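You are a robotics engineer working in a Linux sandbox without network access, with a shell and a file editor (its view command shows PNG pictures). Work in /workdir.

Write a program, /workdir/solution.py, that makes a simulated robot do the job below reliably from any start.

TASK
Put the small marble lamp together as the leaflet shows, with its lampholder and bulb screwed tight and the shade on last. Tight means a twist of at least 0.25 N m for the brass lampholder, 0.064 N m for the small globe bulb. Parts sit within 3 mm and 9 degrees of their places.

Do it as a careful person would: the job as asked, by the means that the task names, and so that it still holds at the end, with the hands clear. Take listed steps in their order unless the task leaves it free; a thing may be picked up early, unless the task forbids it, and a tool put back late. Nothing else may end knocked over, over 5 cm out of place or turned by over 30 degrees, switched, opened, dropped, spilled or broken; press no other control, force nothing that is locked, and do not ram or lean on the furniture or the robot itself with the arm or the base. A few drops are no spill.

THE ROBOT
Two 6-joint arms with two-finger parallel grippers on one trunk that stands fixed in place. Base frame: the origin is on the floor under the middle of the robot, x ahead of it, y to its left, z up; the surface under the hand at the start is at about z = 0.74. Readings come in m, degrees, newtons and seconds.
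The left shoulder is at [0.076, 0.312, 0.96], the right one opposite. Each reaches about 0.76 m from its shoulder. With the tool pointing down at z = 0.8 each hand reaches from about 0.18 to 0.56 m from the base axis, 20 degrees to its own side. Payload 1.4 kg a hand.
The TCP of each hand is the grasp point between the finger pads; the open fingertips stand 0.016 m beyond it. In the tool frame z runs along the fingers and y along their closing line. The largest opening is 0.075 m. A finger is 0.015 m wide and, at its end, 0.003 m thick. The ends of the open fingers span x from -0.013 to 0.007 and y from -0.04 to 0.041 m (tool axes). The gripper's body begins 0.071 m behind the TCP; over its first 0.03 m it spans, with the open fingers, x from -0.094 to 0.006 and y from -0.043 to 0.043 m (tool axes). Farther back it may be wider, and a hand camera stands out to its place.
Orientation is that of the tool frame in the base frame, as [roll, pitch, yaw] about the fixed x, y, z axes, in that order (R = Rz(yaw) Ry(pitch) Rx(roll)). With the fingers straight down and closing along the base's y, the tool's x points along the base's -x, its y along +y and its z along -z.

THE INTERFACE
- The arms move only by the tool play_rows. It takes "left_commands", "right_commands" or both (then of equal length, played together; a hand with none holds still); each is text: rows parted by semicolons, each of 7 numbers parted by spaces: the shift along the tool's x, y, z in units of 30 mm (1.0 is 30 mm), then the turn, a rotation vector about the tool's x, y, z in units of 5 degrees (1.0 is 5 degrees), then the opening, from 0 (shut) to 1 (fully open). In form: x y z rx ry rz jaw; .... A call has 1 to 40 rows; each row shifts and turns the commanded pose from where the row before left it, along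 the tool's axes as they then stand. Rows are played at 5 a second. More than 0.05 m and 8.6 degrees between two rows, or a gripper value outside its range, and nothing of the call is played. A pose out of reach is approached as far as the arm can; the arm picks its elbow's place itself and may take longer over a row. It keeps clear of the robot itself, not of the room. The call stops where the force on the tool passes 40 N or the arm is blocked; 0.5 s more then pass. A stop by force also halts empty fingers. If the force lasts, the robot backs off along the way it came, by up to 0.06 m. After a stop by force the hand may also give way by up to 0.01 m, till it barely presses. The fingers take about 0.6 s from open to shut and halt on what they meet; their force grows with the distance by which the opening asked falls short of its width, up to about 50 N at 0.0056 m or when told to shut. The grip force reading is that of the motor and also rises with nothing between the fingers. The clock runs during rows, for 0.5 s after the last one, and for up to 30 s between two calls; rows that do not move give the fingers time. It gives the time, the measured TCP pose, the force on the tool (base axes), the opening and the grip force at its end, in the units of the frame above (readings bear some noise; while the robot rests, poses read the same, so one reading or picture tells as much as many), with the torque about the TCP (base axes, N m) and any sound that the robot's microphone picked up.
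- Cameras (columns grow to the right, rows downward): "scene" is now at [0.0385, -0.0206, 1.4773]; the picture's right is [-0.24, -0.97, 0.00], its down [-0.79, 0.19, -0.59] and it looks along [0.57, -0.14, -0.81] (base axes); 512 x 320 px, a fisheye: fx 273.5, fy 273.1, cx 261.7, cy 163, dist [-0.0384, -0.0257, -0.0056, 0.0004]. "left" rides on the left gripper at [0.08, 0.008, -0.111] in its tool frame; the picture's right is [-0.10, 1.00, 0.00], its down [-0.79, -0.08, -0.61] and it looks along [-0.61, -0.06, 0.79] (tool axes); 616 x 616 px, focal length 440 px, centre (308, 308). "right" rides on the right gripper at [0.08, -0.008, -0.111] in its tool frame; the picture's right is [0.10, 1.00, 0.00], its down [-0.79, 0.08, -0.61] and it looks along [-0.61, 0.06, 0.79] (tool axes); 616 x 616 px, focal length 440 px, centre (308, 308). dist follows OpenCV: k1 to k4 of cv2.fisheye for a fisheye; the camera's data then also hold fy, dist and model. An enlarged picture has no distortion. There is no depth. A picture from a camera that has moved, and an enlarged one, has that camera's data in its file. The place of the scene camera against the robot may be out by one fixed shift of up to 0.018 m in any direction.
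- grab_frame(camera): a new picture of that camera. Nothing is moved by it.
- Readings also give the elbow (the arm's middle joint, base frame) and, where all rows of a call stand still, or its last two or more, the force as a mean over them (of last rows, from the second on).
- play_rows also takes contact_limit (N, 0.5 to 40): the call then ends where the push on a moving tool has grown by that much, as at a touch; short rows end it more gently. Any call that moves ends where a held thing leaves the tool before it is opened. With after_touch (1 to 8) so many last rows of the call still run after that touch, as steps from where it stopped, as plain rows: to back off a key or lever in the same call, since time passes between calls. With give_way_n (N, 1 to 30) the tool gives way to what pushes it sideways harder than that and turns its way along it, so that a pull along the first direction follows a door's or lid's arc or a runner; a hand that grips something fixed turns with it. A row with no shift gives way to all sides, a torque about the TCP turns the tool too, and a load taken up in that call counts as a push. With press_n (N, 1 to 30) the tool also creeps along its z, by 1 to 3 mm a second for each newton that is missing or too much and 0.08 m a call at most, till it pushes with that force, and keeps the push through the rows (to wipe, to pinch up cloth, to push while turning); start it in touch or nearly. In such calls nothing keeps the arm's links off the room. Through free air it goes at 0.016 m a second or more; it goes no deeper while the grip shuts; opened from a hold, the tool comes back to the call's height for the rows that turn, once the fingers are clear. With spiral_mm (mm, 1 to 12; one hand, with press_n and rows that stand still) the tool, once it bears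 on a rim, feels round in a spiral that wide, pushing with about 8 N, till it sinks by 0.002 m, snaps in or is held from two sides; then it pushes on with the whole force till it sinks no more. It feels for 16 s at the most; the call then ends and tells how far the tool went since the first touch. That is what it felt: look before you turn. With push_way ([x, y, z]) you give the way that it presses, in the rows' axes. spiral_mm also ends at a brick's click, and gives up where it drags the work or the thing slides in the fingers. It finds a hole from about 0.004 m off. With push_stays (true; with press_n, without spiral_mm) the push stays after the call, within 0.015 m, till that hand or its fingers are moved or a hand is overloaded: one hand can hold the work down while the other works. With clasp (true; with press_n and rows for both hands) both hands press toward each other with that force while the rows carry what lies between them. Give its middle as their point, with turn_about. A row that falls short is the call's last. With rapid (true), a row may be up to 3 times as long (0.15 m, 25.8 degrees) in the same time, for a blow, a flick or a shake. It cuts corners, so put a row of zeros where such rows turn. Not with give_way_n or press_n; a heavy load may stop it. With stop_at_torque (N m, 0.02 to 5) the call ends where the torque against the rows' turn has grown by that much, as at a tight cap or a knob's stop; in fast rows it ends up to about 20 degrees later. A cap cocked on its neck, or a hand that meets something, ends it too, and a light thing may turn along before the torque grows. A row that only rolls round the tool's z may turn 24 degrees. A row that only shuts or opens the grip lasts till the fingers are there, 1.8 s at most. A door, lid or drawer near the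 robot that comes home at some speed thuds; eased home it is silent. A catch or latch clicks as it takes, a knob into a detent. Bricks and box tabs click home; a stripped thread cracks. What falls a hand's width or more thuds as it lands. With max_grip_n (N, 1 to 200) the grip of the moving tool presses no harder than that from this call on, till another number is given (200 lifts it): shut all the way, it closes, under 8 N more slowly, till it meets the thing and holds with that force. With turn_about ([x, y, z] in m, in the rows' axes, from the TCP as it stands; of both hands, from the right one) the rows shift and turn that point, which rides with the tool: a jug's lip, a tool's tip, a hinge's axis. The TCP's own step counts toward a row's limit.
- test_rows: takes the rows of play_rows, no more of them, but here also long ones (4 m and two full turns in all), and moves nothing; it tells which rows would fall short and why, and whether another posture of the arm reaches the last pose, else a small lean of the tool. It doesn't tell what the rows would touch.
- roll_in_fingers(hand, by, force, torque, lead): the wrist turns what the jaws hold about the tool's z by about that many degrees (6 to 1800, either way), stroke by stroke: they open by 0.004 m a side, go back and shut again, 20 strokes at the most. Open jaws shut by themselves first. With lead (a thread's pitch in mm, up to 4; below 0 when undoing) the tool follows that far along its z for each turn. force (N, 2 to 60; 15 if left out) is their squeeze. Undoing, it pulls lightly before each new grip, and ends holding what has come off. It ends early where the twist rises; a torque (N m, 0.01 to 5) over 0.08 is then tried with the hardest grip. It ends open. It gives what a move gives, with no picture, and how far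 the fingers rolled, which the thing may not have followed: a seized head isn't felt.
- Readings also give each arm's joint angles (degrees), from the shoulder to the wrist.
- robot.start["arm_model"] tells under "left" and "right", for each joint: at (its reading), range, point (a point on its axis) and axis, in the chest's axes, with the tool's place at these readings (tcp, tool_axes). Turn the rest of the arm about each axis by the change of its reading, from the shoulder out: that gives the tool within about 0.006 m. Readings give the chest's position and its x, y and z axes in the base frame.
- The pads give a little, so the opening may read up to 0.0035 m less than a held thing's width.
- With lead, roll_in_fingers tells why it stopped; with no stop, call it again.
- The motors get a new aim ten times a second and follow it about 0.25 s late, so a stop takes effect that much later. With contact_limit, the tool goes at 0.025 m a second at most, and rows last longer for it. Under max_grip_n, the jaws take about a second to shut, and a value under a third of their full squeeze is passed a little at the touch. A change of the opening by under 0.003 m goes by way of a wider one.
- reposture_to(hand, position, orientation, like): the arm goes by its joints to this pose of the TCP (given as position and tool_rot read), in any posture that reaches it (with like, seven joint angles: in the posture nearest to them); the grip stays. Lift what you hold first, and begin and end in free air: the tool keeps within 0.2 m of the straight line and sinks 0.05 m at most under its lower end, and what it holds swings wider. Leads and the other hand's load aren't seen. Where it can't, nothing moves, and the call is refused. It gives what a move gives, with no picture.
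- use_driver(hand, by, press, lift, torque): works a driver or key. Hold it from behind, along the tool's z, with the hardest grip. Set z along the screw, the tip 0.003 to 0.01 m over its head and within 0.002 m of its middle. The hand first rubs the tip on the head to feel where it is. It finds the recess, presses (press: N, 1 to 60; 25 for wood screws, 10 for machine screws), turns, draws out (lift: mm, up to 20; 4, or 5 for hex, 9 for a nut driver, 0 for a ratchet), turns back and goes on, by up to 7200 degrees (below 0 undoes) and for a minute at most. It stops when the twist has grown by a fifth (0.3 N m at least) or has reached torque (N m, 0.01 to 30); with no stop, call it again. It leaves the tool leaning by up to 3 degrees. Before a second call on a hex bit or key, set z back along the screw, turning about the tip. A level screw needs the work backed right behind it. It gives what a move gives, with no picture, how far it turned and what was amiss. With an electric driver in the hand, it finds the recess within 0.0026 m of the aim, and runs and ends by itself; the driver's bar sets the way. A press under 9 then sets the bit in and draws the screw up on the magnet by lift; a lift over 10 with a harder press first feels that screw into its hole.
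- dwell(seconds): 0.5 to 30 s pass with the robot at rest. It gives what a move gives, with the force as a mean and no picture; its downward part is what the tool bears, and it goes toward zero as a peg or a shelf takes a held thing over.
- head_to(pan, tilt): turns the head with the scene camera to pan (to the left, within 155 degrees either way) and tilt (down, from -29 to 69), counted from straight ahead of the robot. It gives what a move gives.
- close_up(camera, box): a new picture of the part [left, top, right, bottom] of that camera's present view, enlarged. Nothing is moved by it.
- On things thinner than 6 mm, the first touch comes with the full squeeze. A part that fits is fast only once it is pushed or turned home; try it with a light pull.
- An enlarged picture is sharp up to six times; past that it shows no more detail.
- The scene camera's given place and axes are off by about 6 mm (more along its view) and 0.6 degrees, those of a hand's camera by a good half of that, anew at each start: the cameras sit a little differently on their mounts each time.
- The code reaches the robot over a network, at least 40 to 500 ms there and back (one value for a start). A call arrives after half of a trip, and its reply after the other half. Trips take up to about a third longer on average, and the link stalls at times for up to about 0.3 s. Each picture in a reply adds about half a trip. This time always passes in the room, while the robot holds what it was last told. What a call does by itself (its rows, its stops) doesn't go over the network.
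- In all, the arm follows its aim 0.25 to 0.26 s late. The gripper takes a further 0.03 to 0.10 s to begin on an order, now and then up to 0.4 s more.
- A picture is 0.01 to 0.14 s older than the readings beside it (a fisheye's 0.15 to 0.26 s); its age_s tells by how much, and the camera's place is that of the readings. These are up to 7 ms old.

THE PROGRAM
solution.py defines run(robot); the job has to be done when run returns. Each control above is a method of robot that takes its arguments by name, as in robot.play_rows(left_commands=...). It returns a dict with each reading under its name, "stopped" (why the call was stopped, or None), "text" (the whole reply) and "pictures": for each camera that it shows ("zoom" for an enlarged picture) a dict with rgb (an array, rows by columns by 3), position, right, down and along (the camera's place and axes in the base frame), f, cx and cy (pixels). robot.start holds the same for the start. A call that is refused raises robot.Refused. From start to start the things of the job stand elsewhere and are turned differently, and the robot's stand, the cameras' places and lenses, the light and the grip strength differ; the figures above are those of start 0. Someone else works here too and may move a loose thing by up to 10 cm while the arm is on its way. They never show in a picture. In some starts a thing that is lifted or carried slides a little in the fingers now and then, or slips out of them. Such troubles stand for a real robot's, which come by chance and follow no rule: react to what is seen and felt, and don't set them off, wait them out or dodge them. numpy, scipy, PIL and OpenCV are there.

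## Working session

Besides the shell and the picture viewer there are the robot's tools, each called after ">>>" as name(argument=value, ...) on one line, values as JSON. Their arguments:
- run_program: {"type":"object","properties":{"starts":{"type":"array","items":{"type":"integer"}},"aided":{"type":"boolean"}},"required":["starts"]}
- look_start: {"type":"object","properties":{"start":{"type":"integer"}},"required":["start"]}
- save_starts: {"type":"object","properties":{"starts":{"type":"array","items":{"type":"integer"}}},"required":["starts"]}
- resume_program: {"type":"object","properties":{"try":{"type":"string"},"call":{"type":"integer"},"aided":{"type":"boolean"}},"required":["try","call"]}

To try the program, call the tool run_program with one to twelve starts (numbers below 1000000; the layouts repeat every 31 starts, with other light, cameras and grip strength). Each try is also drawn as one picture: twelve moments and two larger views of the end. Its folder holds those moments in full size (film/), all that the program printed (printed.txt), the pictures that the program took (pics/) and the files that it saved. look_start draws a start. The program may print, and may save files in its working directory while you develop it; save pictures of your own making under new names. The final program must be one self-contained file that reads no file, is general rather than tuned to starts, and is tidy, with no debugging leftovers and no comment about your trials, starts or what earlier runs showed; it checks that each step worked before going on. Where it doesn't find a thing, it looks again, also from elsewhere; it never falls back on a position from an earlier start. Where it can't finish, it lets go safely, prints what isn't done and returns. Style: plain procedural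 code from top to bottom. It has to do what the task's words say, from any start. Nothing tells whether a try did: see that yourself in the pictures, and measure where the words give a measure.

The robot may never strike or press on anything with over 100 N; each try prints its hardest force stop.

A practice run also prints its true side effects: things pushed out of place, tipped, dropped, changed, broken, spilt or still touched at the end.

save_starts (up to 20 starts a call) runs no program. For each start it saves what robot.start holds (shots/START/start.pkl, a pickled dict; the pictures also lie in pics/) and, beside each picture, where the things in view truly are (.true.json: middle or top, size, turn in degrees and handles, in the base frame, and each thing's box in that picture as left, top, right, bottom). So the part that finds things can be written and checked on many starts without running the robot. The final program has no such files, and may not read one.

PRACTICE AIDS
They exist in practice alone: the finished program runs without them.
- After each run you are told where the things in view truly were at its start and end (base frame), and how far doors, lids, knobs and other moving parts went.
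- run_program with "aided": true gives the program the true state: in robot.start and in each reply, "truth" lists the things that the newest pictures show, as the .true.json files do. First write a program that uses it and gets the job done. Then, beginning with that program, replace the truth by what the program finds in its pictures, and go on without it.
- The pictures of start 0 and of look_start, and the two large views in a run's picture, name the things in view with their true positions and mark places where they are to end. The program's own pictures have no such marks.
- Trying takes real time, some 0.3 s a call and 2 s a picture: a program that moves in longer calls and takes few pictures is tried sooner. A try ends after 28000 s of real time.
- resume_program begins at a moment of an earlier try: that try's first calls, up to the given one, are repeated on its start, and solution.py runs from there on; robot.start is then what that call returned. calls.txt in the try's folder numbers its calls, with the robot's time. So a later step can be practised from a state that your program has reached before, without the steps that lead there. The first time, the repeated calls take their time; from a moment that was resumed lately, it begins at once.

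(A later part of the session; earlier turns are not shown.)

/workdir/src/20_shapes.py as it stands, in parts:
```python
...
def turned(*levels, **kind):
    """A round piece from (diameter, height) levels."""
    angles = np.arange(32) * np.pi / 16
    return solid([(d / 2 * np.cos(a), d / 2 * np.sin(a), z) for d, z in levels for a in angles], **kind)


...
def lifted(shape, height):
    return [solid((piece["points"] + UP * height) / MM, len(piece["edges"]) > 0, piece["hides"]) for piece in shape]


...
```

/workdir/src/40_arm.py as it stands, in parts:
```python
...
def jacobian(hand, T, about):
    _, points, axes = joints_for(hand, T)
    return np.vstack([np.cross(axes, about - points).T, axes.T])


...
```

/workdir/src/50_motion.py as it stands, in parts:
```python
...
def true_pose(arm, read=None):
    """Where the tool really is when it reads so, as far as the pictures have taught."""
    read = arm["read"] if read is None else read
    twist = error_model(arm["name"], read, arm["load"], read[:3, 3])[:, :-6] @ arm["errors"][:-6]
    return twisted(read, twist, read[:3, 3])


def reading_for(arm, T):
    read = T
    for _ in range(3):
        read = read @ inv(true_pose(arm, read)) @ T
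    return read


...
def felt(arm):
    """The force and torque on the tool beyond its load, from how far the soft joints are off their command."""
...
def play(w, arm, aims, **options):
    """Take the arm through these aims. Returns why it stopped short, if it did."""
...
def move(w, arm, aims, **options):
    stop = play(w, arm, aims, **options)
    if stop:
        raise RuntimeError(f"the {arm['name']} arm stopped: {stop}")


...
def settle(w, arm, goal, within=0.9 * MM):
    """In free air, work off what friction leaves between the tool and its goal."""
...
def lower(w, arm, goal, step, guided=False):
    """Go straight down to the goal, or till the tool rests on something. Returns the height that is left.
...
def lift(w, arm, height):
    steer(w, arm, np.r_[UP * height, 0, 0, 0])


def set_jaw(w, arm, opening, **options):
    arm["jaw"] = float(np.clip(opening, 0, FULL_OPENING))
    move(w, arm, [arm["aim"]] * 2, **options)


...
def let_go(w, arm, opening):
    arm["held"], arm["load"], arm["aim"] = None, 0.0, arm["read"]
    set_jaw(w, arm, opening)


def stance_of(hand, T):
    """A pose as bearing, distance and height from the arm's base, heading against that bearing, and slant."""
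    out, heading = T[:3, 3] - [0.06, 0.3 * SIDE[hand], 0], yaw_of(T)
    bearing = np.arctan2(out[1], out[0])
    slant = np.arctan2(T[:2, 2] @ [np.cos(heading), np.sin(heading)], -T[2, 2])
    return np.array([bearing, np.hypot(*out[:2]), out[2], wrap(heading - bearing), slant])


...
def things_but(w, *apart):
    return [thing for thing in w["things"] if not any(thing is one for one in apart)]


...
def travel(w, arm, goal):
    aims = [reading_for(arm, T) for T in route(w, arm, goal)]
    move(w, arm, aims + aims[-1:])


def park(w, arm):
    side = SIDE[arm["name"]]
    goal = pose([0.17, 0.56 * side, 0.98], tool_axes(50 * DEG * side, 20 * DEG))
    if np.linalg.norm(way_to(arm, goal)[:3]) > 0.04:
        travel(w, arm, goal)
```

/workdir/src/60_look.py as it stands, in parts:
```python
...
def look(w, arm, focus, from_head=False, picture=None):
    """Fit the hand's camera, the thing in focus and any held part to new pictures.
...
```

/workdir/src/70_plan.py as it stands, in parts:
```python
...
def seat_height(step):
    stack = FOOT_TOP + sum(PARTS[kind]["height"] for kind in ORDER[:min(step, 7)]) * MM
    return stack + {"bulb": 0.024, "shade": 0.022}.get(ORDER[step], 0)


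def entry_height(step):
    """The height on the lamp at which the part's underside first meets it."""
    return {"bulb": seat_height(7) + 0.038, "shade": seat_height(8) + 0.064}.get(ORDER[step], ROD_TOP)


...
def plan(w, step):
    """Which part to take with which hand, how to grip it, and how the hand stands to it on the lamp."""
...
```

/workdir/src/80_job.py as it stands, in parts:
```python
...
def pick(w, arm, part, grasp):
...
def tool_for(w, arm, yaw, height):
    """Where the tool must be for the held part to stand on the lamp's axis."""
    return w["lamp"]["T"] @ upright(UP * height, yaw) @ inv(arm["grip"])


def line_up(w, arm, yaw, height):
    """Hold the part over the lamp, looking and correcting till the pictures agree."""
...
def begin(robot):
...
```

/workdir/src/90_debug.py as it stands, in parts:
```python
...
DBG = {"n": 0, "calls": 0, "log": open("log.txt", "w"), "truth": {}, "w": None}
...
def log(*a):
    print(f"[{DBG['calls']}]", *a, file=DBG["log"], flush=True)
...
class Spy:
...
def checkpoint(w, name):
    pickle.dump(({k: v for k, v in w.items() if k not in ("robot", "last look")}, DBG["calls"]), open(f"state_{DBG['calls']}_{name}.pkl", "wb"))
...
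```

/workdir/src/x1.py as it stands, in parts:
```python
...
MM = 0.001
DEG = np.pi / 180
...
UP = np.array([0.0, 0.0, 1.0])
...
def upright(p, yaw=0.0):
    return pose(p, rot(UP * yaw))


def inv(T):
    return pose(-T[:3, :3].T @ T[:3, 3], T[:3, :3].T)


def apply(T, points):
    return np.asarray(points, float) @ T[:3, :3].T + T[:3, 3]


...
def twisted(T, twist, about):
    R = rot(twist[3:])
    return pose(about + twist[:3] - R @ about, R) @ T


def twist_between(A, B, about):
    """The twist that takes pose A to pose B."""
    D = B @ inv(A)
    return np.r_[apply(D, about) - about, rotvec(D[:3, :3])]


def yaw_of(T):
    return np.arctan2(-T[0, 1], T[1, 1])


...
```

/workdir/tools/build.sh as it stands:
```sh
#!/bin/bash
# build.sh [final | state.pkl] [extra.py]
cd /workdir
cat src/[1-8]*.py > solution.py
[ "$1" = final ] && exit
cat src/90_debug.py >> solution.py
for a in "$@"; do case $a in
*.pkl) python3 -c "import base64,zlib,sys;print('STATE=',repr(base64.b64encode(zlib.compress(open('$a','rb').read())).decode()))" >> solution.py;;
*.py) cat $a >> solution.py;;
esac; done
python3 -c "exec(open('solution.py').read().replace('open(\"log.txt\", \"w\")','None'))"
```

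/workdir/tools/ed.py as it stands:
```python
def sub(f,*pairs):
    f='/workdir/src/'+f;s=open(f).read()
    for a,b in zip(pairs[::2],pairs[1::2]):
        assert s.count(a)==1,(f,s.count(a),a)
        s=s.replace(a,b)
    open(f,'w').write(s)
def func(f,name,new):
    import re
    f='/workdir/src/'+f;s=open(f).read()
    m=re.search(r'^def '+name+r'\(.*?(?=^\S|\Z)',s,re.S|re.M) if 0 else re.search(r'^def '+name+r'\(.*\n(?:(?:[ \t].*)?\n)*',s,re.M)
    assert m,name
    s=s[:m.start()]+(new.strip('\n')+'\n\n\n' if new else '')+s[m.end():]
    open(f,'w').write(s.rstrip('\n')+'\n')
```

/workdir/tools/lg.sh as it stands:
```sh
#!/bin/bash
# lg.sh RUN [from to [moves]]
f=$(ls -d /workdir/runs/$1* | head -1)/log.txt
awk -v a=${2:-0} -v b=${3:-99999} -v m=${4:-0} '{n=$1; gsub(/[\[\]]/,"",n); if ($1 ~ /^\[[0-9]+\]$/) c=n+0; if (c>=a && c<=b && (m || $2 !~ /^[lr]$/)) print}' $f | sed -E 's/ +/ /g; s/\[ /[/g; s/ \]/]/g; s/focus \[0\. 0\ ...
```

```bash
cd /workdir && tools/lg.sh 026_start9 0 999 | grep -v '^left' | cut -c1-220
```

```text
[479] more 4 [-0.1 1.6 179.8] yaw 92.7 [0.15 -1.06 0.71 0.08 0.12 0.45] [-0.03 0.08 0.11] 0.0391 []
[480] more 8 [-0.6 3.1 179.5] yaw 89.7 [0.22 -1.39 0.72 0.07 0.19 0.73] [0.26 -0.21 0.1] 0.0391 []
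[482] more 12! [-0.7 3.6 179.5] yaw 85.6 [0.28 -0.95 0.38 0.13 0.12 0.58] [0.23 -0.13 0.22] 0.0391 [[0.455 -0.03 0.936] -72.0 0 [0.455 -0.03 0.835] -90.0 0]
[483] more 16 [-0.2 3.4 179.5] yaw 82.0 [0.51 -1.45 0.5 0.16 0.17 0.73] [0.17 -0.08 0.26] 0.0391 []
[484] more 20 [0.2 3.4 179.5] yaw 78.4 [0.71 -1.73 0.5 0.19 0.2 0.83] [0.2 -0.14 0.38] 0.0391 []
[484] time: 660.9
right_position: [0.4548 -0.0303 0.9591]
right_tool_rot: [179.7 41.6 -102.1]
right_ft_force: [1.5 -0.7 -0.5]
right_torque: [0.2 -0.14 0.38]
right_opening: 0.0391
right_finger_force: 57.2
right_joint angles: [27.0 26.7 0.0 81.3 43.0 58.7 -42.7]
right_elbow: [0.1813 -0.2386 1.1935]
right joints allow a turn about the tools z of: [160.0 -70.0]
chest position: [0.0001 -0.0001 0.96]
chest axes: [[1.0 0.0 0.0] [0.0 1.0 0.0] [0.0 0.0 1.0]]
head pan tilt: [0.0 59.9]
[486] more 24! [0.5 3.3 179.5] yaw 74.7 [0.83 -1.91 0.49 0.2 0.21 0.91] [0.14 -0.14 0.48] 0.0391 [[0.455 -0.03 0.936] -83.0 0 [0.455 -0.03 0.835] -90.0 0]
[487] more 28 [0.9 3.1 179.7] yaw 71.2 [1.04 -2.24 0.46 0.26 0.21 1.01] [0.23 0.03 0.72] 0.0391 []
[488] more 32 [-0.5 2.5 179.4] yaw 67.5 [0.81 -2.36 0.56 0.22 0.18 1.04] [0.12 -0.15 0.62] 0.0391 []
[490] more 36! [-1.3 1.9 179.4] yaw 64.0 [0.73 -2.71 0.79 0.21 0.2 1.14] [0.12 -0.05 0.72] 0.0391 [[0.453 -0.031 0.936] -92.0 0 [0.453 -0.031 0.835] -93.0 0]
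[491] more 40 [-1.5 1.7 179.4] yaw 60.6 [0.96 -3.19 0.83 0.3 0.23 1.3] [-0.03 0.02 0.85] 0.0391 []
[492] more 44 [-2.9 1.8 179.6] yaw 56.7 [0.49 -2.83 1.01 0.19 0.16 1.21] [-0.04 -0.06 0.91] 0.0394 []
[494] ** MOVED marble lamp foot [0.448 -0.029 0.835] -100.0 0
[494] more 48! [-4.4 2.3 179.4] yaw 52.5 [0.15 -2.38 0.96 0.17 0.1 1.09] [-0.04 -0.12 0.75] 0.0394 [[0.448 -0.029 0.936] -103.0 0 [0.448 -0.029 0.835] -100.0 0]
[495] more 52 [-5.2 4. 179.7] yaw 49.1 [0.07 -2.01 0.92 0.13 0.06 1.12] [-0.07 -0.02 0.82] 0.0394 []
[496] more 56 [-5.6 4.1 179.5] yaw 45.7 [0.3 -2.43 1.04 0.2 0.15 1.28] [-0.11 -0.09 0.88] 0.0394 []
[498] ** MOVED marble lamp foot [0.446 -0.025 0.835] -109.0 0
[498] more 60! [-6.2 5.4 179.7] yaw 42.0 [0.2 -2.06 1. 0.16 0.12 1.27] [-0.14 0.02 0.9] 0.0394 [[0.446 -0.025 0.936] -113.0 0 [0.446 -0.025 0.835] -109.0 0]
[499] more 64 [-6.6 5.8 179.2] yaw 37.8 [0.22 -1.82 0.84 0.17 0.11 1.22] [0.0 -0.03 0.96] 0.0394 []
[500] more 68 [-7.4 6.2 179.7] yaw 33.8 [-0.03 -1.63 0.95 0.16 0.06 1.18] [-0.16 -0.06 0.81] 0.0394 []
[502] more 72! [-7.8 6.2 179.6] yaw 30.2 [0.22 -1.95 0.95 0.26 0.1 1.3] [-0.18 -0.1 0.86] 0.0394 [[0.443 -0.024 0.936] -124.0 0 [0.443 -0.024 0.835] -120.0 0]
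[503] more 76 [-8.5 6.8 179.6] yaw 25.8 [-0.15 -1.4 0.89 0.21 0. 1.16] [-0.26 0.06 0.76] 0.0394 []
[504] more 80 [-9.5 7.4 179.7] yaw 22.2 [-0.16 -1.55 1.08 0.24 0.05 1.25] [-0.28 0.07 0.7] 0.0394 []
[506] ** MOVED marble lamp foot [0.441 -0.02 0.835] -131.0 0
[506] more 84! [-10.4 8.4 179.4] yaw 18.1 [-0.37 -1.12 1.05 0.19 0.03 1.2] [-0.3 0.07 0.79] 0.0394 [[0.441 -0.02 0.936] -136.0 0 [0.441 -0.02 0.835] -131.0 0]
```

```bash
cd /workdir && cat > src/x5.py <<'EOF'

def where(w, arm, tag):
    r = w["robot"].grab_frame(camera=arm["name"]) if tag.endswith("!") else {"truth": []}
    m = DBG["move"]; h = arm["name"]
    log(tag, (apply(inv(w["lamp"]["T"]), (true_pose(arm) @ arm["grip"])[:3, 3]) / MM).round(1), f"yaw {yaw_of(true_pose(arm))/DEG:.1f}", felt(arm).round(2), m[h + "_torque"], m[h + "_opening"], [(t["centre"], t["yaw"], t["tilt"]) for t in r["truth"] if t["name"] in ("brass lampholder", "small globe bulb")])
def body(robot):
    w = begin(robot)
    arm = w["right"]; part = arm["held"]
    let_go(w, arm, 0.06)
    w["things"] = things_but(w, part)
    w["lamp"]["shape"] = w["lamp"]["shape"] + lifted(part["shape"], seat_height(7))
    lift(w, arm, 0.05)
    park(w, arm); find_command(w, arm); find_command(w, arm)
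    w["done"] = step = 8
    checkpoint(w, 8)
    choice = plan(w, step)
    arm, part = choice["arm"], choice["part"]
    pick(w, arm, part, choice["pick"])
    yaw = yaw_of(choice["place"] @ inv(choice["pick"]))
    travel(w, arm, tool_for(w, arm, yaw, entry_height(step) + 0.022))
    line_up(w, arm, yaw, entry_height(step) + 0.008)
    checkpoint(w, "over")
    log("left", lower(w, arm, tool_for(w, arm, yaw, seat_height(step) - 0.004), 0.004))
    where(w, arm, "!")
    look(w, arm, w["lamp"], from_head=True)
    checkpoint(w, "in")
def run(robot):
    try: body(Spy(robot))
    except Exception:
        log(traceback.format_exc()); print(traceback.format_exc()[-900:])
EOF
cd tools && cat > e1.py <<'EOF'
from ed import *
sub('50_motion.py','''def stance_of(''','''def find_command(w, arm):
    """After a stop the command is only roughly known: it lies midway between where the arm rests coming from either side."""
    aim, about, lags = arm["aim"], arm["aim"][:3, 3], []
    for side in (1, -1):
        away = twisted(aim, jacobian(arm["name"], aim, about) @ np.array([1, 1, -1, 2, 2, 2]) * side * DEG, about)
        move(w, arm, [away, away, aim, aim])
        lags.append(twist_between(aim, arm["read"], about))
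    arm["aim"], arm["command"] = (twisted(T, np.mean(lags, axis=0), about) for T in (aim, arm["command"]))


def stance_of(''')
EOF
python3 e1.py; cd ..; tools/build.sh runs/026_start9/state_484_good.pkl src/x5.py
```

```text
(no output)
```

>>> resume_program(try="026_start9", call=484, aided=true)

```text
start 9: the program ran to its end; ended at 711 s after 44 calls; force stops 0; side effects: lamp bulb is still touched; picture: runs/027_start9/film.png
truly, at the start (base frame, m): tall marble taper middle [0.345, 0.124, 0.77], turned -117.0 degrees; brass band middle [0.54, 0.315, 0.757], turned -90.0 degrees; brass band middle [0.54, 0.245, 0.757], turned -90.0 degrees; brass band middle [0.54, 0.175, 0.757], turned -90.0 degrees; green marble block middle [0.455, 0.266, 0.747], turned -163.0 degrees; green marble block middle [0.395, 0.402, 0.747], turned -165.0 degrees; flared marble block middle [0.342, 0.034, 0.765], turned 6.0 degrees; small linen lampshade middle [0.588, -0.354, 0.785], turned -151.0 degrees; brass lampholder middle [0.319, -0.074, 0.759], turned -84.0 degrees; small globe bulb middle [0.343, -0.29, 0.772], turned -163.0 degrees; marble lamp foot middle [0.455, -0.03, 0.835], turned -90.0 degrees
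truly, at the end (base frame, m): tall marble taper middle [0.455, -0.03, 0.794], turned 180.0 degrees; brass band middle [0.455, -0.03, 0.864], turned 179.0 degrees; brass band middle [0.455, -0.031, 0.845], turned 180.0 degrees; brass band middle [0.455, -0.03, 0.826], turned 180.0 degrees; green marble block middle [0.455, -0.03, 0.855], turned -180.0 degrees; green marble block middle [0.455, -0.031, 0.836], turned 90.0 degrees; flared marble block middle [0.455, -0.03, 0.892], turned 0.0 degrees; small linen lampshade middle [0.588, -0.354, 0.785], turned -151.0 degrees; brass lampholder middle [0.455, -0.03, 0.936], turned -79.0 degrees; small globe bulb middle [0.455, -0.03, 0.98], turned -148.0 degrees; marble lamp foot middle [0.455, -0.03, 0.835], turned -90.0 degrees; leaflet middle [0.764, 0.036, 0.873], turned -98.0 degrees
```

```bash
cd /workdir && tools/lg.sh 027_start9 0 999 1 | cut -c1-200
```

```text
[485] r t662 n2 true [443.5 -34.1 960.2] yaw 79.2 lag [-0.6 0.3 0.3 0.2 -0.1 0.8] F [0.1 -0.6 0.2] T [0.04 0.05 0.23] Tz 0.01 o 60.3 g 0.0 
[486] r t663 n4 true [443.3 -34.5 1011.2] yaw 79.1 lag [-0.7 -0.1 1.3 0.3 -0.3 0.7] F [-0. -0.7 0.4] T [0.08 0.01 0.18] Tz 0.0 o 60.3 g 0.2 
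[487] r t670 n32 true [175.6 -562.9 982.2] yaw -49.1 lag [5.6 -2.8 2.2 -0.1 -0.1 0.9] F [2.2 0.1 1.3] T [0.11 0.42 0.03] Tz 0.0 o 60.3 g 0.1 
[488] r t672 n4 true [175.6 -561.8 981.6] yaw -49.3 lag [5.6 -1.7 1.6 0.2 -0.2 0.7] F [2.2 0.2 1.] T [0.1 0.38 -0.] Tz 0.0 o 60.3 g 0.1 
[489] r t673 n4 true [174. -562.2 980.2] yaw -49.5 lag [4. -2.2 0.1 -0.1 0. 0.5] F [2. -0. -0.] T [0.02 0.34 -0.03] Tz 0.01 o 60.3 g 0.0 
[490] r t675 n4 true [176.2 -561.9 981.] yaw -49.3 lag [1.4 0.1 0.1 0.1 0.1 0.2] F [0.8 0.2 0.1] T [-0.02 0.15 -0.02] Tz -0.05 o 60.3 g 0.1 
[491] r t676 n4 true [173.2 -562.7 980.7] yaw -49.6 lag [-1.6 -0.7 -0.2 -0.1 0.3 -0.2] F [-0.6 -0.3 -0.1] T [0.02 -0.05 0.01] Tz 0.01 o 60.3 g 0.0 
[492] r t681 n22 true [332.3 -299.5 837.] yaw 74.7 lag [-0.7 -1.4 -0.2 -0.5 -0.1 -0.2] F [-0.3 -0.3 0.1] T [-0.05 -0.07 -0.07] Tz -0.01 o 62.0 g 0.0 
[493] look right bulb True [bulb 0.76/98] tool [0.5 -1.1 0.3 0.4 -0.5 0.] focus [-0.2 0.5 0. 0.1] TRUE yaw -163.0 tilt 0 z [0.74 0.804] diff [-9.2 -3.8 0.]
[494] r t683 n2 true [334.7 -298.1 823.] yaw 74.8 lag [1.3 -1.9 0.6 -0.4 -0.5 -0.3] F [-0.1 -0.4 0.3] T [-0.02 -0.09 -0.12] Tz -0.01 o 62.0 g 0.0 
[495] r t684 n1 true [333.3 -296.9 822.9] yaw 75.1 lag [1.6 -1.1 1.2 -0.2 -0.5 -0.2] F [-0.1 -0.5 0.9] T [-0. -0.04 -0.03] Tz -0.02 o 62.0 g 0.2 
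[496] r t684 n1 true [332.1 -297. 811.] yaw 75.1 lag [0.7 -0.8 1.3 -0.2 -0.4 -0.1] F [-0.3 -0.4 1.] T [-0.02 -0.05 -0.03] Tz 0.03 o 62.0 g 0.0 
[497] r t685 n1 true [333.1 -297.5 799.1] yaw 75.2 lag [1.3 -0.9 1.5 -0. -0.4 0.1] F [-0.4 -0.9 1.5] T [0.05 -0.01 0.1] Tz 0.0 o 62.0 g 0.1 
[498] r t686 n1 true [333.3 -298.3 789.5] yaw 75.1 lag [1.8 -1.7 1.2 0. -0.5 0.2] F [-0.5 -1.7 1.8] T [0.16 -0.02 0.17] Tz 0.0 o 62.0 g 0.1 
[499] look right bulb True [bulb 0.68/119] tool [-0. 0.3 0.2 0.1 0. 0.2] focus [-0.1 0.8 0. 0.1] TRUE yaw -163.0 tilt 0 z [0.74 0.804] diff [-9.4 -3. 0.]
[500] r t687 n1 true [331.3 -296.1 785.8] yaw 74.9 lag [0.5 -0.9 -0.2 -0.1 -0.1 0.1] F [-0.2 -0.7 0.3] T [0.09 -0.01 0.09] Tz 0.0 o 62.0 g 0.1 
[501] r t688 n1 true [332.1 -297.5 786.2] yaw 74.8 lag [0.1 -1.6 -1.2 -0.1 -0. -0.1] F [-0.1 -0.8 -0.4] T [0.13 -0.04 0.03] Tz -0.04 o 62.0 g 0.0 
[502] r t689 n1 true [332. -296.7 786.2] yaw 74.9 lag [-0.4 -1.3 -1.9 -0.2 0.1 -0.2] F [0.1 -0.3 -1.2] T [0.09 -0.03 -0.02] Tz -0.04 o 62.0 g 0.0 
[503] r t689 n1 true [332.3 -296.3 787.] yaw 74.9 lag [-0.5 -0.8 -1.9 -0.2 0.3 -0.3] F [0.3 0.2 -1.5] T [0.01 0. -0.08] Tz 0.0 o 62.0 g 0.1 
[504] r t692 n2 true [333.5 -296.6 788.9] yaw 75.0 lag [0.7 -1.1 0. -0.2 -0. -0.1] F [0. -0.3 0.2] T [0. 0.02 -0.01] Tz 0.0 o 38.2 g 13.5 {max_grip_n: 10}
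[505] r t693 n3 true [332.6 -296.7 826.3] yaw 75.0 lag [-0.9 -0. -2.5 0.1 0.3 -0.] F [0.3 0.2 -1.7] T [0.09 -0.02 -0.02] Tz 0.02 o 38.2 g 13.5 
[506] r t698 n21 true [446. -37.5 1026.9] yaw 89.7 lag [-0.1 -1.5 1.2 -0.3 -0.3 -0.2] F [-0.2 -0.1 0.3] T [-0.04 -0.08 -0.07] Tz 0.01 o 38.2 g 13.1 
[508] look right foot True [foot 0.89/244 0.85/542 bulb 0.69/109 0.37/38] tool [0.6 -1. -0.3 -0.1 0. -0.] focus [-0. -0. 0. 0.] TRUE yaw -90.0 tilt 0 z [0.74 0.931] diff [-9.7 -2.7 12.5]
[508] held [446.7 -34.8 978.4] yaw 14.5 lean 2.1 in hand [0.9 -0.8 -1.3 0. -2.6 0.2] to lamp [1.4 -2.1 238.4] TRUE yaw -149.0 tilt 1 z [0.977 1.042] diff [-10.4 -2. 0.4]
[509] r t700 n2 true [444.7 -33.6 1011.] yaw 90.3 lag [-0.6 -0.5 0.9 0.3 0.2 -0.] F [-0. -0.3 0.3] T [0.06 0.03 0.02] Tz 0.04 o 38.2 g 14.0 
[510] r t701 n1 true [445.7 -34.3 1010.7] yaw 90.2 lag [-0.1 -0.2 0.4 0.1 0.1 -0.] F [0. -0.1 0.1] T [0.03 0.01 -0.] Tz 0.01 o 38.2 g 13.6 
[512] look right foot True [foot 0.89/281 0.89/559 bulb 0.63/105 0.45/33] tool [0.5 -0.1 -0.4 -0. 0.1 -0.1] focus [-0. -0. 0. 0.] TRUE yaw -90.0 tilt 0 z [0.74 0.931] diff [-9.7 -2.7 12.5]
[512] held [446.3 -32.3 961.8] yaw 14.8 lean 0.6 in hand [0.5 -0.1 -0.1 -0. -0.7 0.2] to lamp [1. 0.3 221.8] TRUE yaw -148.0 tilt 3 z [0.96 1.027] diff [-9.7 -1.6 -0.2]
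[513] r t702 n1 true [445.3 -34.4 1009.9] yaw 90.5 lag [0.1 -0.3 -1.3 0.2 0. 0.2] F [0.3 -0.2 -0.4] T [0.12 0.02 0.04] Tz 0.0 o 38.2 g 13.8 
[514] r t703 n1 true [445.2 -33.8 1012.4] yaw 90.5 lag [0.2 0.1 -0.3 0.2 -0.1 0.4] F [0.2 -0.3 -0.1] T [0.07 0.04 0.12] Tz -0.02 o 38.2 g 13.7 
[515] r t704 n1 true [444.8 -34.8 1012.7] yaw 89.9 lag [-0.1 -0.6 0.6 -0.1 -0.1 -0.] F [-0.1 -0.1 0.2] T [-0.01 -0.01 -0.] Tz 0.0 o 38.2 g 13.6 
[516] r t704 n1 true [444.6 -34.6 1011.8] yaw 90.3 lag [-0.6 -0.8 0.5 -0.1 -0.1 0.1] F [-0.1 -0.2 0.2] T [0. -0.02 0.03] Tz -0.03 o 38.2 g 13.4 
[518] look right foot True [foot 0.90/276 0.89/553 bulb 0.65/107 0.54/37] tool [-0.6 0.5 0.2 0. 0.1 -0.1] focus [-0. -0. 0. 0.] TRUE yaw -90.0 tilt 0 z [0.74 0.931] diff [-9.7 -2.7 12.5]
[518] held [444.3 -32.4 963.3] yaw 14.8 lean 0.3 in hand [-0.2 -0.2 0.4 0. 0.3 0.1] to lamp [-1. 0.3 223.3] TRUE yaw -148.0 tilt 4 z [0.961 1.029] diff [-9.7 -2.2 0.3]
[519] r t706 n1 true [444.8 -33.4 1007.8] yaw 90.2 lag [-0.3 0.3 0.2 -0.2 -0.1 0.] F [-0.2 0.3 0.] T [-0.1 -0.06 -0.05] Tz 0.02 o 38.2 g 13.5 
[520] r t707 n1 true [445.5 -33.5 1001.2] yaw 90.2 lag [0.3 0.9 -2.4 -0.4 0.2 -0.1] F [-0. 0.7 -0.7] T [-0.1 -0.02 -0.07] Tz -0.01 o 38.2 g 13.5 
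[521] r t708 n1 true [445.4 -34.1 997.8] yaw 90.2 lag [0.5 1. -1.8 -0.3 0. -0.1] F [-0. 0.7 -0.6] T [-0.09 -0.04 -0.07] Tz 0.0 o 38.2 g 14.3 
[522] r t708 n1 true [445.1 -34.8 997.1] yaw 90.2 lag [0.5 0.7 1.5 0. -0.3 -0.2] F [-0.1 0.4 0.3] T [-0.08 -0.07 -0.12] Tz 0.0 o 38.2 g 13.4 
[523] r t709 n1 true [445.6 -35.3 996.9] yaw 90.4 lag [1. 0. 5.3 0.3 -0.6 -0.1] F [-0.2 -0.4 1.5] T [-0.05 0.01 0.] Tz -0.07 o 38.2 g 13.4 
[524] r t710 n1 true [444.6 -33.4 996.3] yaw 90.3 lag [0.3 1.5 8.7 0.6 -0.8 -0.2] F [-0.5 -0. 2.2] T [-0.13 -0.05 -0.09] Tz 0.02 o 38.2 g 13.8 
[525] r t711 n1 true [445. -33.9 996.1] yaw 90.3 lag [0.4 1.6 12.6 1. -1.3 -0.1] F [-0.7 -0.3 3.2] T [-0.12 -0.06 -0.07] Tz -0.02 o 38.2 g 13.4 
[525] left 0.010338549432940658
[526] ! [0.7 1.3 207.4] yaw 90.3 [-0.67 -0.33 3.17 -0.12 -0.06 -0.07] [0.01 0.0 -0.02] 0.0382 [[0.455 -0.03 0.936] -79.0 0 [0.455 -0.03 0.98] -148.0 0]
[528] look right foot True [foot 0.85/308 0.89/563 bulb 0.69/82 0.57/18] tool [0. -0.1 0.6 -0. 0. -0.] focus [-0. -0. 0. 0.] TRUE yaw -90.0 tilt 0 z [0.74 0.931] diff [-9.7 -2.7 12.5]
[528] held [445.1 -28.8 948.3] yaw 15.1 lean 5.0 in hand [0.8 0.2 -0.6 -0.6 -4.4 0.5] to lamp [-0.2 3.9 208.3] TRUE yaw -148.0 tilt 0 z [0.948 1.012] diff [-9.8 -1.5 0.2]
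```

```bash
cd /workdir && python3 - <<'EOF'
import cv2,numpy as np
a=cv2.imread('runs/027_start9/o0499_look.jpg');b=cv2.imread('runs/027_start9/o0508_look.jpg')
print(b.shape)
f=lambda i:cv2.resize(i,None,fx=1.7,fy=1.7,interpolation=cv2.INTER_CUBIC)
cv2.imwrite('v/a.png',np.hstack([f(a[120:420,200:430]),f(b[120:420,200:430]),f(b[0:300,616+140:616+370])]))
EOF
```

```text
(616, 1128, 3)
```

View /workdir/v/a.png

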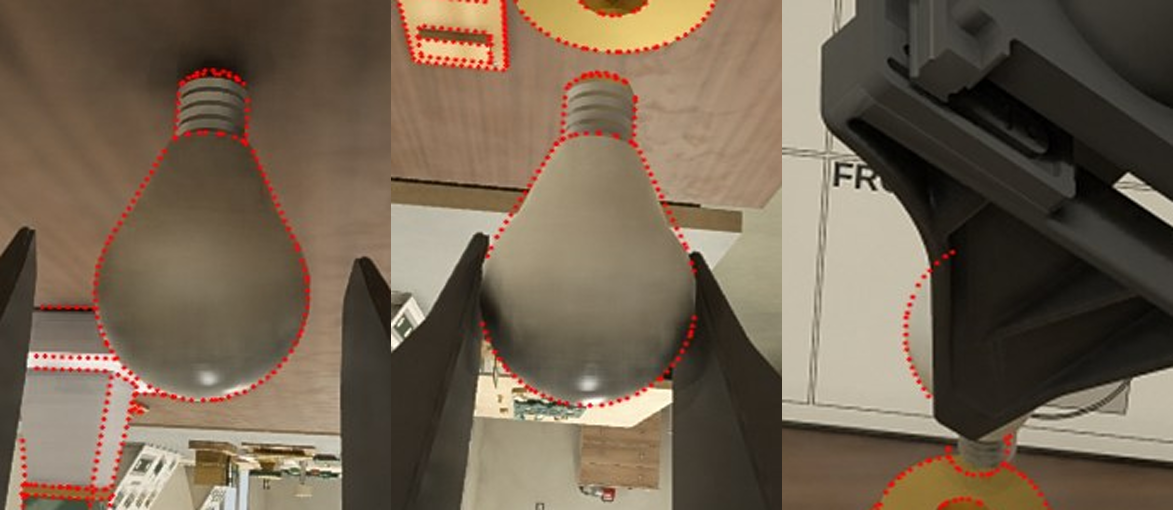

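```bash
cd /workdir && python3 - <<'EOF'
s=open('src/x5.py').read()
a=s.index('    arm = w["right"]; part'); b=s.index('def run(robot)')
s=s[:a]+'''    arm = w["right"]; part = arm["held"]
    yaw = yaw_of(part["T"]); z = 0.208
    arm["grip"] = inv(true_pose(arm)) @ w["lamp"]["T"] @ upright(UP * z, yaw)
    def at(a): return reading_for(arm, tool_for(w, arm, yaw + a * DEG, z))
    for k in range(14):
        z = max(0.208 - 0.0006 * k, 0.203)
        arm["load"] = -1.0
        for a0 in (0, 45):
            stop = play(w, arm, [at(-a0 - a) for a in np.arange(7.5, 46, 7.5)] + [at(-a0 - 45)] * 3, stop_at_torque=0.3); where(w, arm, f"stroke {k} {stop}" + ("!" if a0 else ""))
            if stop or DBG["move"]["right_torque"][2] > 0.2: break
        else:
            let_go(w, arm, 0.056)
            move(w, arm, [at(-a) for a in range(84, -1, -7)] + [at(0)])
            set_jaw(w, arm, 0, max_grip_n=10); arm["held"] = part
            checkpoint(w, f"s{k}")
            continue
        break
'''+s[b:]
open('src/x6.py','w').write(s)
EOF
cd tools; python3 -c "
from ed import *
sub('20_shapes.py','turned((17, 15), *','turned((15, 15), *')"; cd ..
tools/build.sh runs/027_start9/state_528_in.pkl src/x6.py
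```

```text
(no output)
```

>>> resume_program(try="027_start9", call=528, aided=true)

```text
start 9: the program ran to its end; ended at 880 s after 84 calls; force stops 0; side effects: lamp bulb is still touched; picture: runs/028_start9/film.png
truly, at the start (base frame, m): tall marble taper middle [0.345, 0.124, 0.77], turned -117.0 degrees; brass band middle [0.54, 0.315, 0.757], turned -90.0 degrees; brass band middle [0.54, 0.245, 0.757], turned -90.0 degrees; brass band middle [0.54, 0.175, 0.757], turned -90.0 degrees; green marble block middle [0.455, 0.266, 0.747], turned -163.0 degrees; green marble block middle [0.395, 0.402, 0.747], turned -165.0 degrees; flared marble block middle [0.342, 0.034, 0.765], turned 6.0 degrees; small linen lampshade middle [0.588, -0.354, 0.785], turned -151.0 degrees; brass lampholder middle [0.319, -0.074, 0.759], turned -84.0 degrees; small globe bulb middle [0.343, -0.29, 0.772], turned -163.0 degrees; marble lamp foot middle [0.455, -0.03, 0.835], turned -90.0 degrees
truly, at the end (base frame, m): tall marble taper middle [0.455, -0.03, 0.794], turned 180.0 degrees; brass band middle [0.455, -0.03, 0.864], turned 179.0 degrees; brass band middle [0.455, -0.031, 0.845], turned 180.0 degrees; brass band middle [0.455, -0.03, 0.826], turned 180.0 degrees; green marble block middle [0.455, -0.03, 0.855], turned -180.0 degrees; green marble block middle [0.455, -0.031, 0.836], turned 90.0 degrees; flared marble block middle [0.455, -0.03, 0.892], turned 0.0 degrees; small linen lampshade middle [0.588, -0.354, 0.785], turned -151.0 degrees; brass lampholder middle [0.455, -0.03, 0.936], turned -79.0 degrees; small globe bulb middle [0.455, -0.03, 0.971], turned -148.0 degrees; marble lamp foot middle [0.455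, -0.03, 0.835], turned -90.0 degrees; leaflet middle [0.764, 0.036, 0.873], turned -98.0 degrees
```

```bash
cd /workdir && tools/lg.sh 028_start9 0 999 | cut -c1-220; ls runs/028_start9/*.pkl | tail -3
```

```text
[529] stroke 0 None [0.3 -0. 208.] yaw 45.4 [0.12 -0.09 -0.14 0.08 -0.06 0.02] [0.04 -0.02 -0.02] 0.0382 []
[531] stroke 0 None! [0.9 -1.6 207.7] yaw 0.5 [0.54 -0.46 -0.34 0.09 -0.06 0.13] [0.0 0.02 0.0] 0.0382 [[0.455 -0.03 0.936] -79.0 0 [0.455 -0.03 0.979] 122.0 0]
[535] stroke 1 None [1.8 1.7 208.7] yaw 45.6 [0.26 0.05 0.18 -0.01 0.06 0.06] [0.01 -0.03 0.0] 0.0385 []
[537] stroke 1 None! [2.4 -0.4 208.2] yaw 0.6 [0.71 -0.26 -0.26 0.06 -0.08 0.16] [0.06 -0.04 0.09] 0.0385 [[0.455 -0.03 0.936] -79.0 0 [0.455 -0.03 0.978] 33.0 0]
[541] stroke 2 None [2. 1.3 207.] yaw 45.6 [0.53 0.02 -0.25 0.05 0.02 0.09] [-0.01 -0.04 0.04] 0.0379 []
[543] stroke 2 None! [2.6 -0.6 206.7] yaw 0.4 [0.74 -0.1 -0.49 0.02 -0.1 0.11] [-0.12 0.05 0.02] 0.0379 [[0.455 -0.03 0.936] -79.0 0 [0.455 -0.03 0.978] -58.0 0]
[547] stroke 3 None [1.6 1.3 206.1] yaw 45.7 [0.35 0.22 -0.25 -0.03 0. 0.06] [-0.09 -0.06 0.02] 0.0383 []
[549] stroke 3 None! [2.1 -0.7 205.7] yaw 0.9 [0.92 -0.27 -0.61 0.05 -0.1 0.22] [-0.1 0.05 0.06] 0.0383 [[0.455 -0.03 0.936] -79.0 0 [0.455 -0.03 0.977] -147.0 0]
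[553] stroke 4 None [2.4 0.1 206.5] yaw 45.6 [0.46 -0.27 0.08 0.02 0.05 0.11] [-0.07 0.0 -0.02] 0.0384 []
[555] stroke 4 None! [2.1 -0.6 206.1] yaw 0.4 [0.43 -0.1 -0.09 -0.01 -0.03 0.06] [-0.05 -0.05 0.02] 0.0384 [[0.455 -0.03 0.936] -79.0 0 [0.455 -0.03 0.976] 123.0 0]
[559] stroke 5 None [1.5 0.7 205.3] yaw 46.0 [0.42 -0.17 -0.11 0.03 0.01 0.15] [-0.01 0.03 0.06] 0.0384 []
[561] stroke 5 None! [1.7 -0.8 205.1] yaw 0.7 [0.62 -0.32 -0.25 0.05 -0.03 0.15] [0.0 -0.04 0.02] 0.0383 [[0.455 -0.03 0.936] -79.0 0 [0.455 -0.03 0.976] 33.0 0]
[565] stroke 6 None [1.6 1.1 205.6] yaw 45.9 [0.26 -0.14 0.17 -0. 0.03 0.12] [-0.13 -0.06 0.03] 0.038 []
[567] stroke 6 None! [2.3 -0.8 205.2] yaw 0.6 [0.58 -0.26 -0.1 0.02 -0.05 0.13] [-0.04 0.01 0.05] 0.038 [[0.455 -0.03 0.936] -79.0 0 [0.455 -0.03 0.975] -57.0 0]
[571] stroke 7 None [1. 0.8 203.3] yaw 45.8 [0.3 0.12 -0.27 -0.01 -0. 0.08] [0.01 0.05 0.02] 0.0383 []
[573] stroke 7 None! [1.4 -0.8 202.7] yaw 0.8 [0.9 -0.38 -0.74 0.11 -0.08 0.21] [-0.11 0.0 0.01] 0.0383 [[0.455 -0.03 0.936] -79.0 0 [0.455 -0.03 0.974] -147.0 0]
[577] stroke 8 None [2. 0.4 202.9] yaw 45.4 [0.57 0.01 -0.4 0.07 0. 0.05] [-0.02 0.06 0.05] 0.0386 []
[579] stroke 8 None! [2. -0.6 202.6] yaw 0.6 [0.8 -0.23 -0.56 0.05 -0.06 0.15] [-0.01 -0.01 0.04] 0.0386 [[0.455 -0.03 0.936] -79.0 0 [0.455 -0.03 0.974] 123.0 0]
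[583] stroke 9 None [1.5 1.5 204.1] yaw 45.6 [0.21 0.19 -0.05 0.01 -0.04 0.04] [0.04 -0.01 0.02] 0.0381 []
[585] stroke 9 None! [2.2 -0.7 203.8] yaw 0.5 [0.55 -0.24 -0.09 0.02 -0.03 0.12] [-0.03 -0.04 0.04] 0.0381 [[0.455 -0.03 0.936] -79.0 0 [0.455 -0.03 0.973] 33.0 0]
[589] stroke 10 None [1.1 0.8 202.5] yaw 45.6 [0.39 0.01 -0.21 0.01 0.05 0.08] [0.01 0.03 0.04] 0.0384 []
[591] stroke 10 None! [1.4 -0.7 202.] yaw 0.7 [0.91 -0.35 -0.82 0.13 -0.13 0.21] [-0.07 0.02 0.03] 0.0384 [[0.455 -0.03 0.936] -79.0 0 [0.455 -0.03 0.972] -57.0 0]
[595] stroke 11 None [1.6 1.5 200.6] yaw 45.6 [0.74 0.49 -1. 0.02 0. 0.05] [0.05 -0.05 0.04] 0.0383 []
[597] stroke 11 None! [2.3 -0.4 200.5] yaw 1.0 [1.44 -0.4 -1.26 0.14 -0.06 0.28] [0.04 0.0 0.09] 0.0383 [[0.455 -0.03 0.936] -79.0 0 [0.455 -0.03 0.971] -146.0 0]
[601] stroke 12 None [9.1 7.8 203.8] yaw 46.0 [2.26 1.25 -1.42 0.08 0.09 0.16] [0.04 0.0 0.03] 0.0335 []
[603] stroke 12 None! [16.8 0.6 209.3] yaw -0.6 [3.17 -0.47 -0.39 0.09 0.02 0.15] [0.08 -0.01 0.03] 0.0248 [[0.455 -0.03 0.936] -79.0 0 [0.455 -0.03 0.971] -148.0 0]
[607] stroke 13 None [10.6 9.2 205.3] yaw 46.0 [2.47 1.46 -1.36 0.1 0.08 0.14] [0.01 0.0 0.12] 0.0305 []
[609] stroke 13 None! [20.9 0.7 212.8] yaw -1.4 [3.25 -0.09 0.04 -0.01 -0.09 0.] [-0.01 -0.03 0.02] 0.0162 [[0.455 -0.03 0.936] -79.0 0 [0.455 -0.03 0.971] -148.0 0]
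runs/028_start9/state_600_s11.pkl
runs/028_start9/state_606_s12.pkl
runs/028_start9/state_612_s13.pkl
```

```bash
cd /workdir && python3 - <<'EOF'
s=open('src/x5.py').read()
a=s.index('    arm = w["right"]; part'); b=s.index('def run(robot)')
s=s[:a].replace('"brass lampholder", "small globe bulb"','"small globe bulb",')+'''    arm = w["right"]; part = arm["held"]
    yaw = yaw_of(true_pose(arm) @ arm["grip"]); z = 0.198
    def at(a): return reading_for(arm, tool_for(w, arm, yaw + a * DEG, z))
    for force in (10, 16, 25, 35, 200):
        let_go(w, arm, 0.056)
        move(w, arm, [at(0)] * 2)
        settle(w, arm, tool_for(w, arm, yaw, z))
        set_jaw(w, arm, 0, max_grip_n=force); arm["held"] = part
        for a in (3, 6, 9, 12, 15):
            play(w, arm, [at(-a)]); where(w, arm, f"force {force} {DBG['move']['right_finger_force']} {a}" + "!" * (a % 2))
        checkpoint(w, f"f{force}")
'''+s[b:]
open('src/x6.py','w').write(s)
EOF
tools/build.sh runs/028_start9/state_600_s11.pkl src/x6.py
```

```text
(no output)
```

>>> resume_program(try="028_start9", call=600, aided=true)

```text
start 9: the program ran to its end; ended at 909 s after 67 calls; force stops 0; side effects: lamp bulb is still touched; picture: runs/029_start9/film.png
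truly, at the start (base frame, m): tall marble taper middle [0.345, 0.124, 0.77], turned -117.0 degrees; brass band middle [0.54, 0.315, 0.757], turned -90.0 degrees; brass band middle [0.54, 0.245, 0.757], turned -90.0 degrees; brass band middle [0.54, 0.175, 0.757], turned -90.0 degrees; green marble block middle [0.455, 0.266, 0.747], turned -163.0 degrees; green marble block middle [0.395, 0.402, 0.747], turned -165.0 degrees; flared marble block middle [0.342, 0.034, 0.765], turned 6.0 degrees; small linen lampshade middle [0.588, -0.354, 0.785], turned -151.0 degrees; brass lampholder middle [0.319, -0.074, 0.759], turned -84.0 degrees; small globe bulb middle [0.343, -0.29, 0.772], turned -163.0 degrees; marble lamp foot middle [0.455, -0.03, 0.835], turned -90.0 degrees
truly, at the end (base frame, m): tall marble taper middle [0.452, -0.031, 0.794], turned 176.0 degrees; flared marble block middle [0.453, -0.032, 0.892], turned -4.0 degrees; small linen lampshade middle [0.588, -0.354, 0.785], turned -151.0 degrees; brass lampholder middle [0.452, -0.031, 0.936], turned -94.0 degrees; small globe bulb middle [0.452, -0.031, 0.971], turned -163.0 degrees; marble lamp foot middle [0.452, -0.031, 0.835], turned -94.0 degrees; leaflet middle [0.764, 0.036, 0.873], turned -98.0 degrees
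```

```bash
cd /workdir && tools/lg.sh 029_start9 0 999 | cut -c1-220; ls runs/029_start9/*.pkl
```

```text
[609] force 10 7.1 3! [-0.7 1.7 196.2] yaw 88.0 [0.17 -0.04 -0.44 0.03 0.06 0.21] [0.0 0.04 0.21] 0.0387 [[0.455 -0.03 0.971] -148.0 0]
[610] force 10 7.0 6 [-0.5 0.3 196.8] yaw 84.9 [0.12 -0.32 -0.22 0.02 0.04 0.21] [-0.04 0.0 0.14] 0.0384 []
[612] force 10 6.3 9! [-0.7 0.1 196.6] yaw 81.9 [0.25 -0.49 -0.34 0.13 0.03 0.21] [-0.01 -0.06 0.15] 0.0384 [[0.455 -0.03 0.971] -148.0 0]
[613] force 10 10.7 12 [-0.7 -1. 196.8] yaw 79.3 [0.15 -0.83 -0.12 0.07 0.03 0.31] [0.0 -0.06 0.18] 0.0383 []
[615] force 10 10.5 15! [0.1 -2.9 197.1] yaw 76.0 [0.29 -1.31 0.08 0.12 0.05 0.31] [-0.03 0.04 0.32] 0.0384 [[0.455 -0.03 0.971] -148.0 0]
[626] force 16 13.6 3! [-0.5 1.7 199.] yaw 88.6 [0.04 -0.68 0.31 0.05 0.04 0.38] [0.02 0.16 0.4] 0.0385 [[0.455 -0.03 0.971] -148.0 0]
[627] force 16 14.5 6 [0.1 1.5 198.5] yaw 85.9 [0.32 -1.07 0.29 0.1 0.12 0.51] [0.0 -0.02 0.26] 0.0385 []
[629] force 16 13.9 9! [0.3 1.5 198.4] yaw 82.9 [0.28 -0.91 0.23 0.06 0.09 0.47] [0.0 -0.07 0.21] 0.0385 [[0.455 -0.03 0.971] -148.0 0]
[630] force 16 13.8 12 [-0. 0.6 198.4] yaw 79.7 [0.11 -0.8 0.29 -0. 0.06 0.4] [0.02 -0.07 0.24] 0.0384 []
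[632] force 16 13.1 15! [-0.2 0.6 198.7] yaw 76.6 [0.09 -0.82 0.38 -0. 0.07 0.38] [0.03 -0.01 0.26] 0.0382 [[0.455 -0.03 0.971] -148.0 0]
[638] force 25 20.8 3! [0. 1.6 198.4] yaw 89.0 [0.28 -0.98 0.12 0.13 0.07 0.49] [0.06 -0.04 0.37] 0.038 [[0.455 -0.03 0.971] -148.0 0]
[639] force 25 21.5 6 [0.3 3.1 198.6] yaw 86.6 [0.32 -0.84 -0.01 0.11 0.02 0.59] [0.02 -0.02 0.66] 0.0381 []
[641] force 25 22.0 9! [0.9 3.2 198.8] yaw 83.9 [0.41 -0.91 0.07 0.09 0.04 0.63] [0.01 -0.03 0.65] 0.0384 [[0.455 -0.03 0.971] -149.0 0]
[642] force 25 22.0 12 [0.8 2.1 198.6] yaw 80.6 [0.37 -0.85 -0.04 0.09 -0. 0.56] [-0.05 -0.07 0.39] 0.0382 []
[644] force 25 21.2 15! [0.8 0.6 199.] yaw 77.4 [0.27 -1.18 0.31 0.04 0.02 0.55] [-0.11 -0.09 0.47] 0.0379 [[0.455 -0.03 0.971] -149.0 0]
[649] force 35 34.0 3! [0.5 1.5 198.7] yaw 89.2 [0.12 -0.84 0.22 0.01 0.03 0.51] [-0.01 0.4 0.61] 0.038 [[0.455 -0.03 0.971] -149.0 0]
[650] force 35 32.2 6 [0.4 2.4 198.6] yaw 87.1 [0.27 -1.14 0.13 0.06 0.03 0.72] [-0.08 0.23 0.72] 0.0378 []
[652] force 35 33.2 9! [0.9 2.4 198.4] yaw 84.6 [0.6 -1.75 0.15 0.17 0.09 0.9] [-0.02 0.2 0.74] 0.0378 [[0.455 -0.03 0.971] -153.0 0]
[653] force 35 33.6 12 [1. 3.2 198.6] yaw 82.0 [0.48 -1.3 -0. 0.07 0.02 0.88] [-0.03 0.19 0.92] 0.0377 []
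[655] force 35 33.7 15! [2.8 2.3 198.] yaw 78.6 [0.9 -1.28 -0.34 0.15 0.01 0.8] [0.0 -0.18 0.57] 0.0381 [[0.455 -0.03 0.971] -153.0 0]
[661] force 200 57.2 3! [-1.1 0.2 197.3] yaw 89.2 [0.11 -1.29 0.14 0.06 0.09 0.59] [-0.11 0.62 0.66] 0.0379 [[0.454 -0.031 0.971] -154.0 0]
[662] force 200 57.3 6 [-1.2 -0.4 197.4] yaw 87.0 [0.37 -2.24 0.31 0.2 0.15 0.85] [-0.06 0.25 0.76] 0.0379 []
[664] force 200 57.1 9! [-1.4 -0.4 197.3] yaw 84.8 [0.42 -2.64 0.47 0.17 0.2 1.05] [0.04 0.33 0.95] 0.0379 [[0.454 -0.032 0.971] -158.0 0]
[665] force 200 57.0 12 [-1.3 -0.6 197.4] yaw 81.9 [0.43 -2.54 0.28 0.2 0.12 1.01] [0.14 0.28 0.92] 0.0379 []
[667] force 200 56.7 15! [-2.4 -0.4 197.] yaw 79.1 [0.19 -2.31 0.26 0.11 0.08 1.01] [0.09 0.0 0.93] 0.0375 [[0.452 -0.031 0.971] -163.0 0]
runs/029_start9/state_615_f10.pkl
runs/029_start9/state_632_f16.pkl
runs/029_start9/state_644_f25.pkl
runs/029_start9/state_655_f35.pkl
runs/029_start9/state_667_f200.pkl
```

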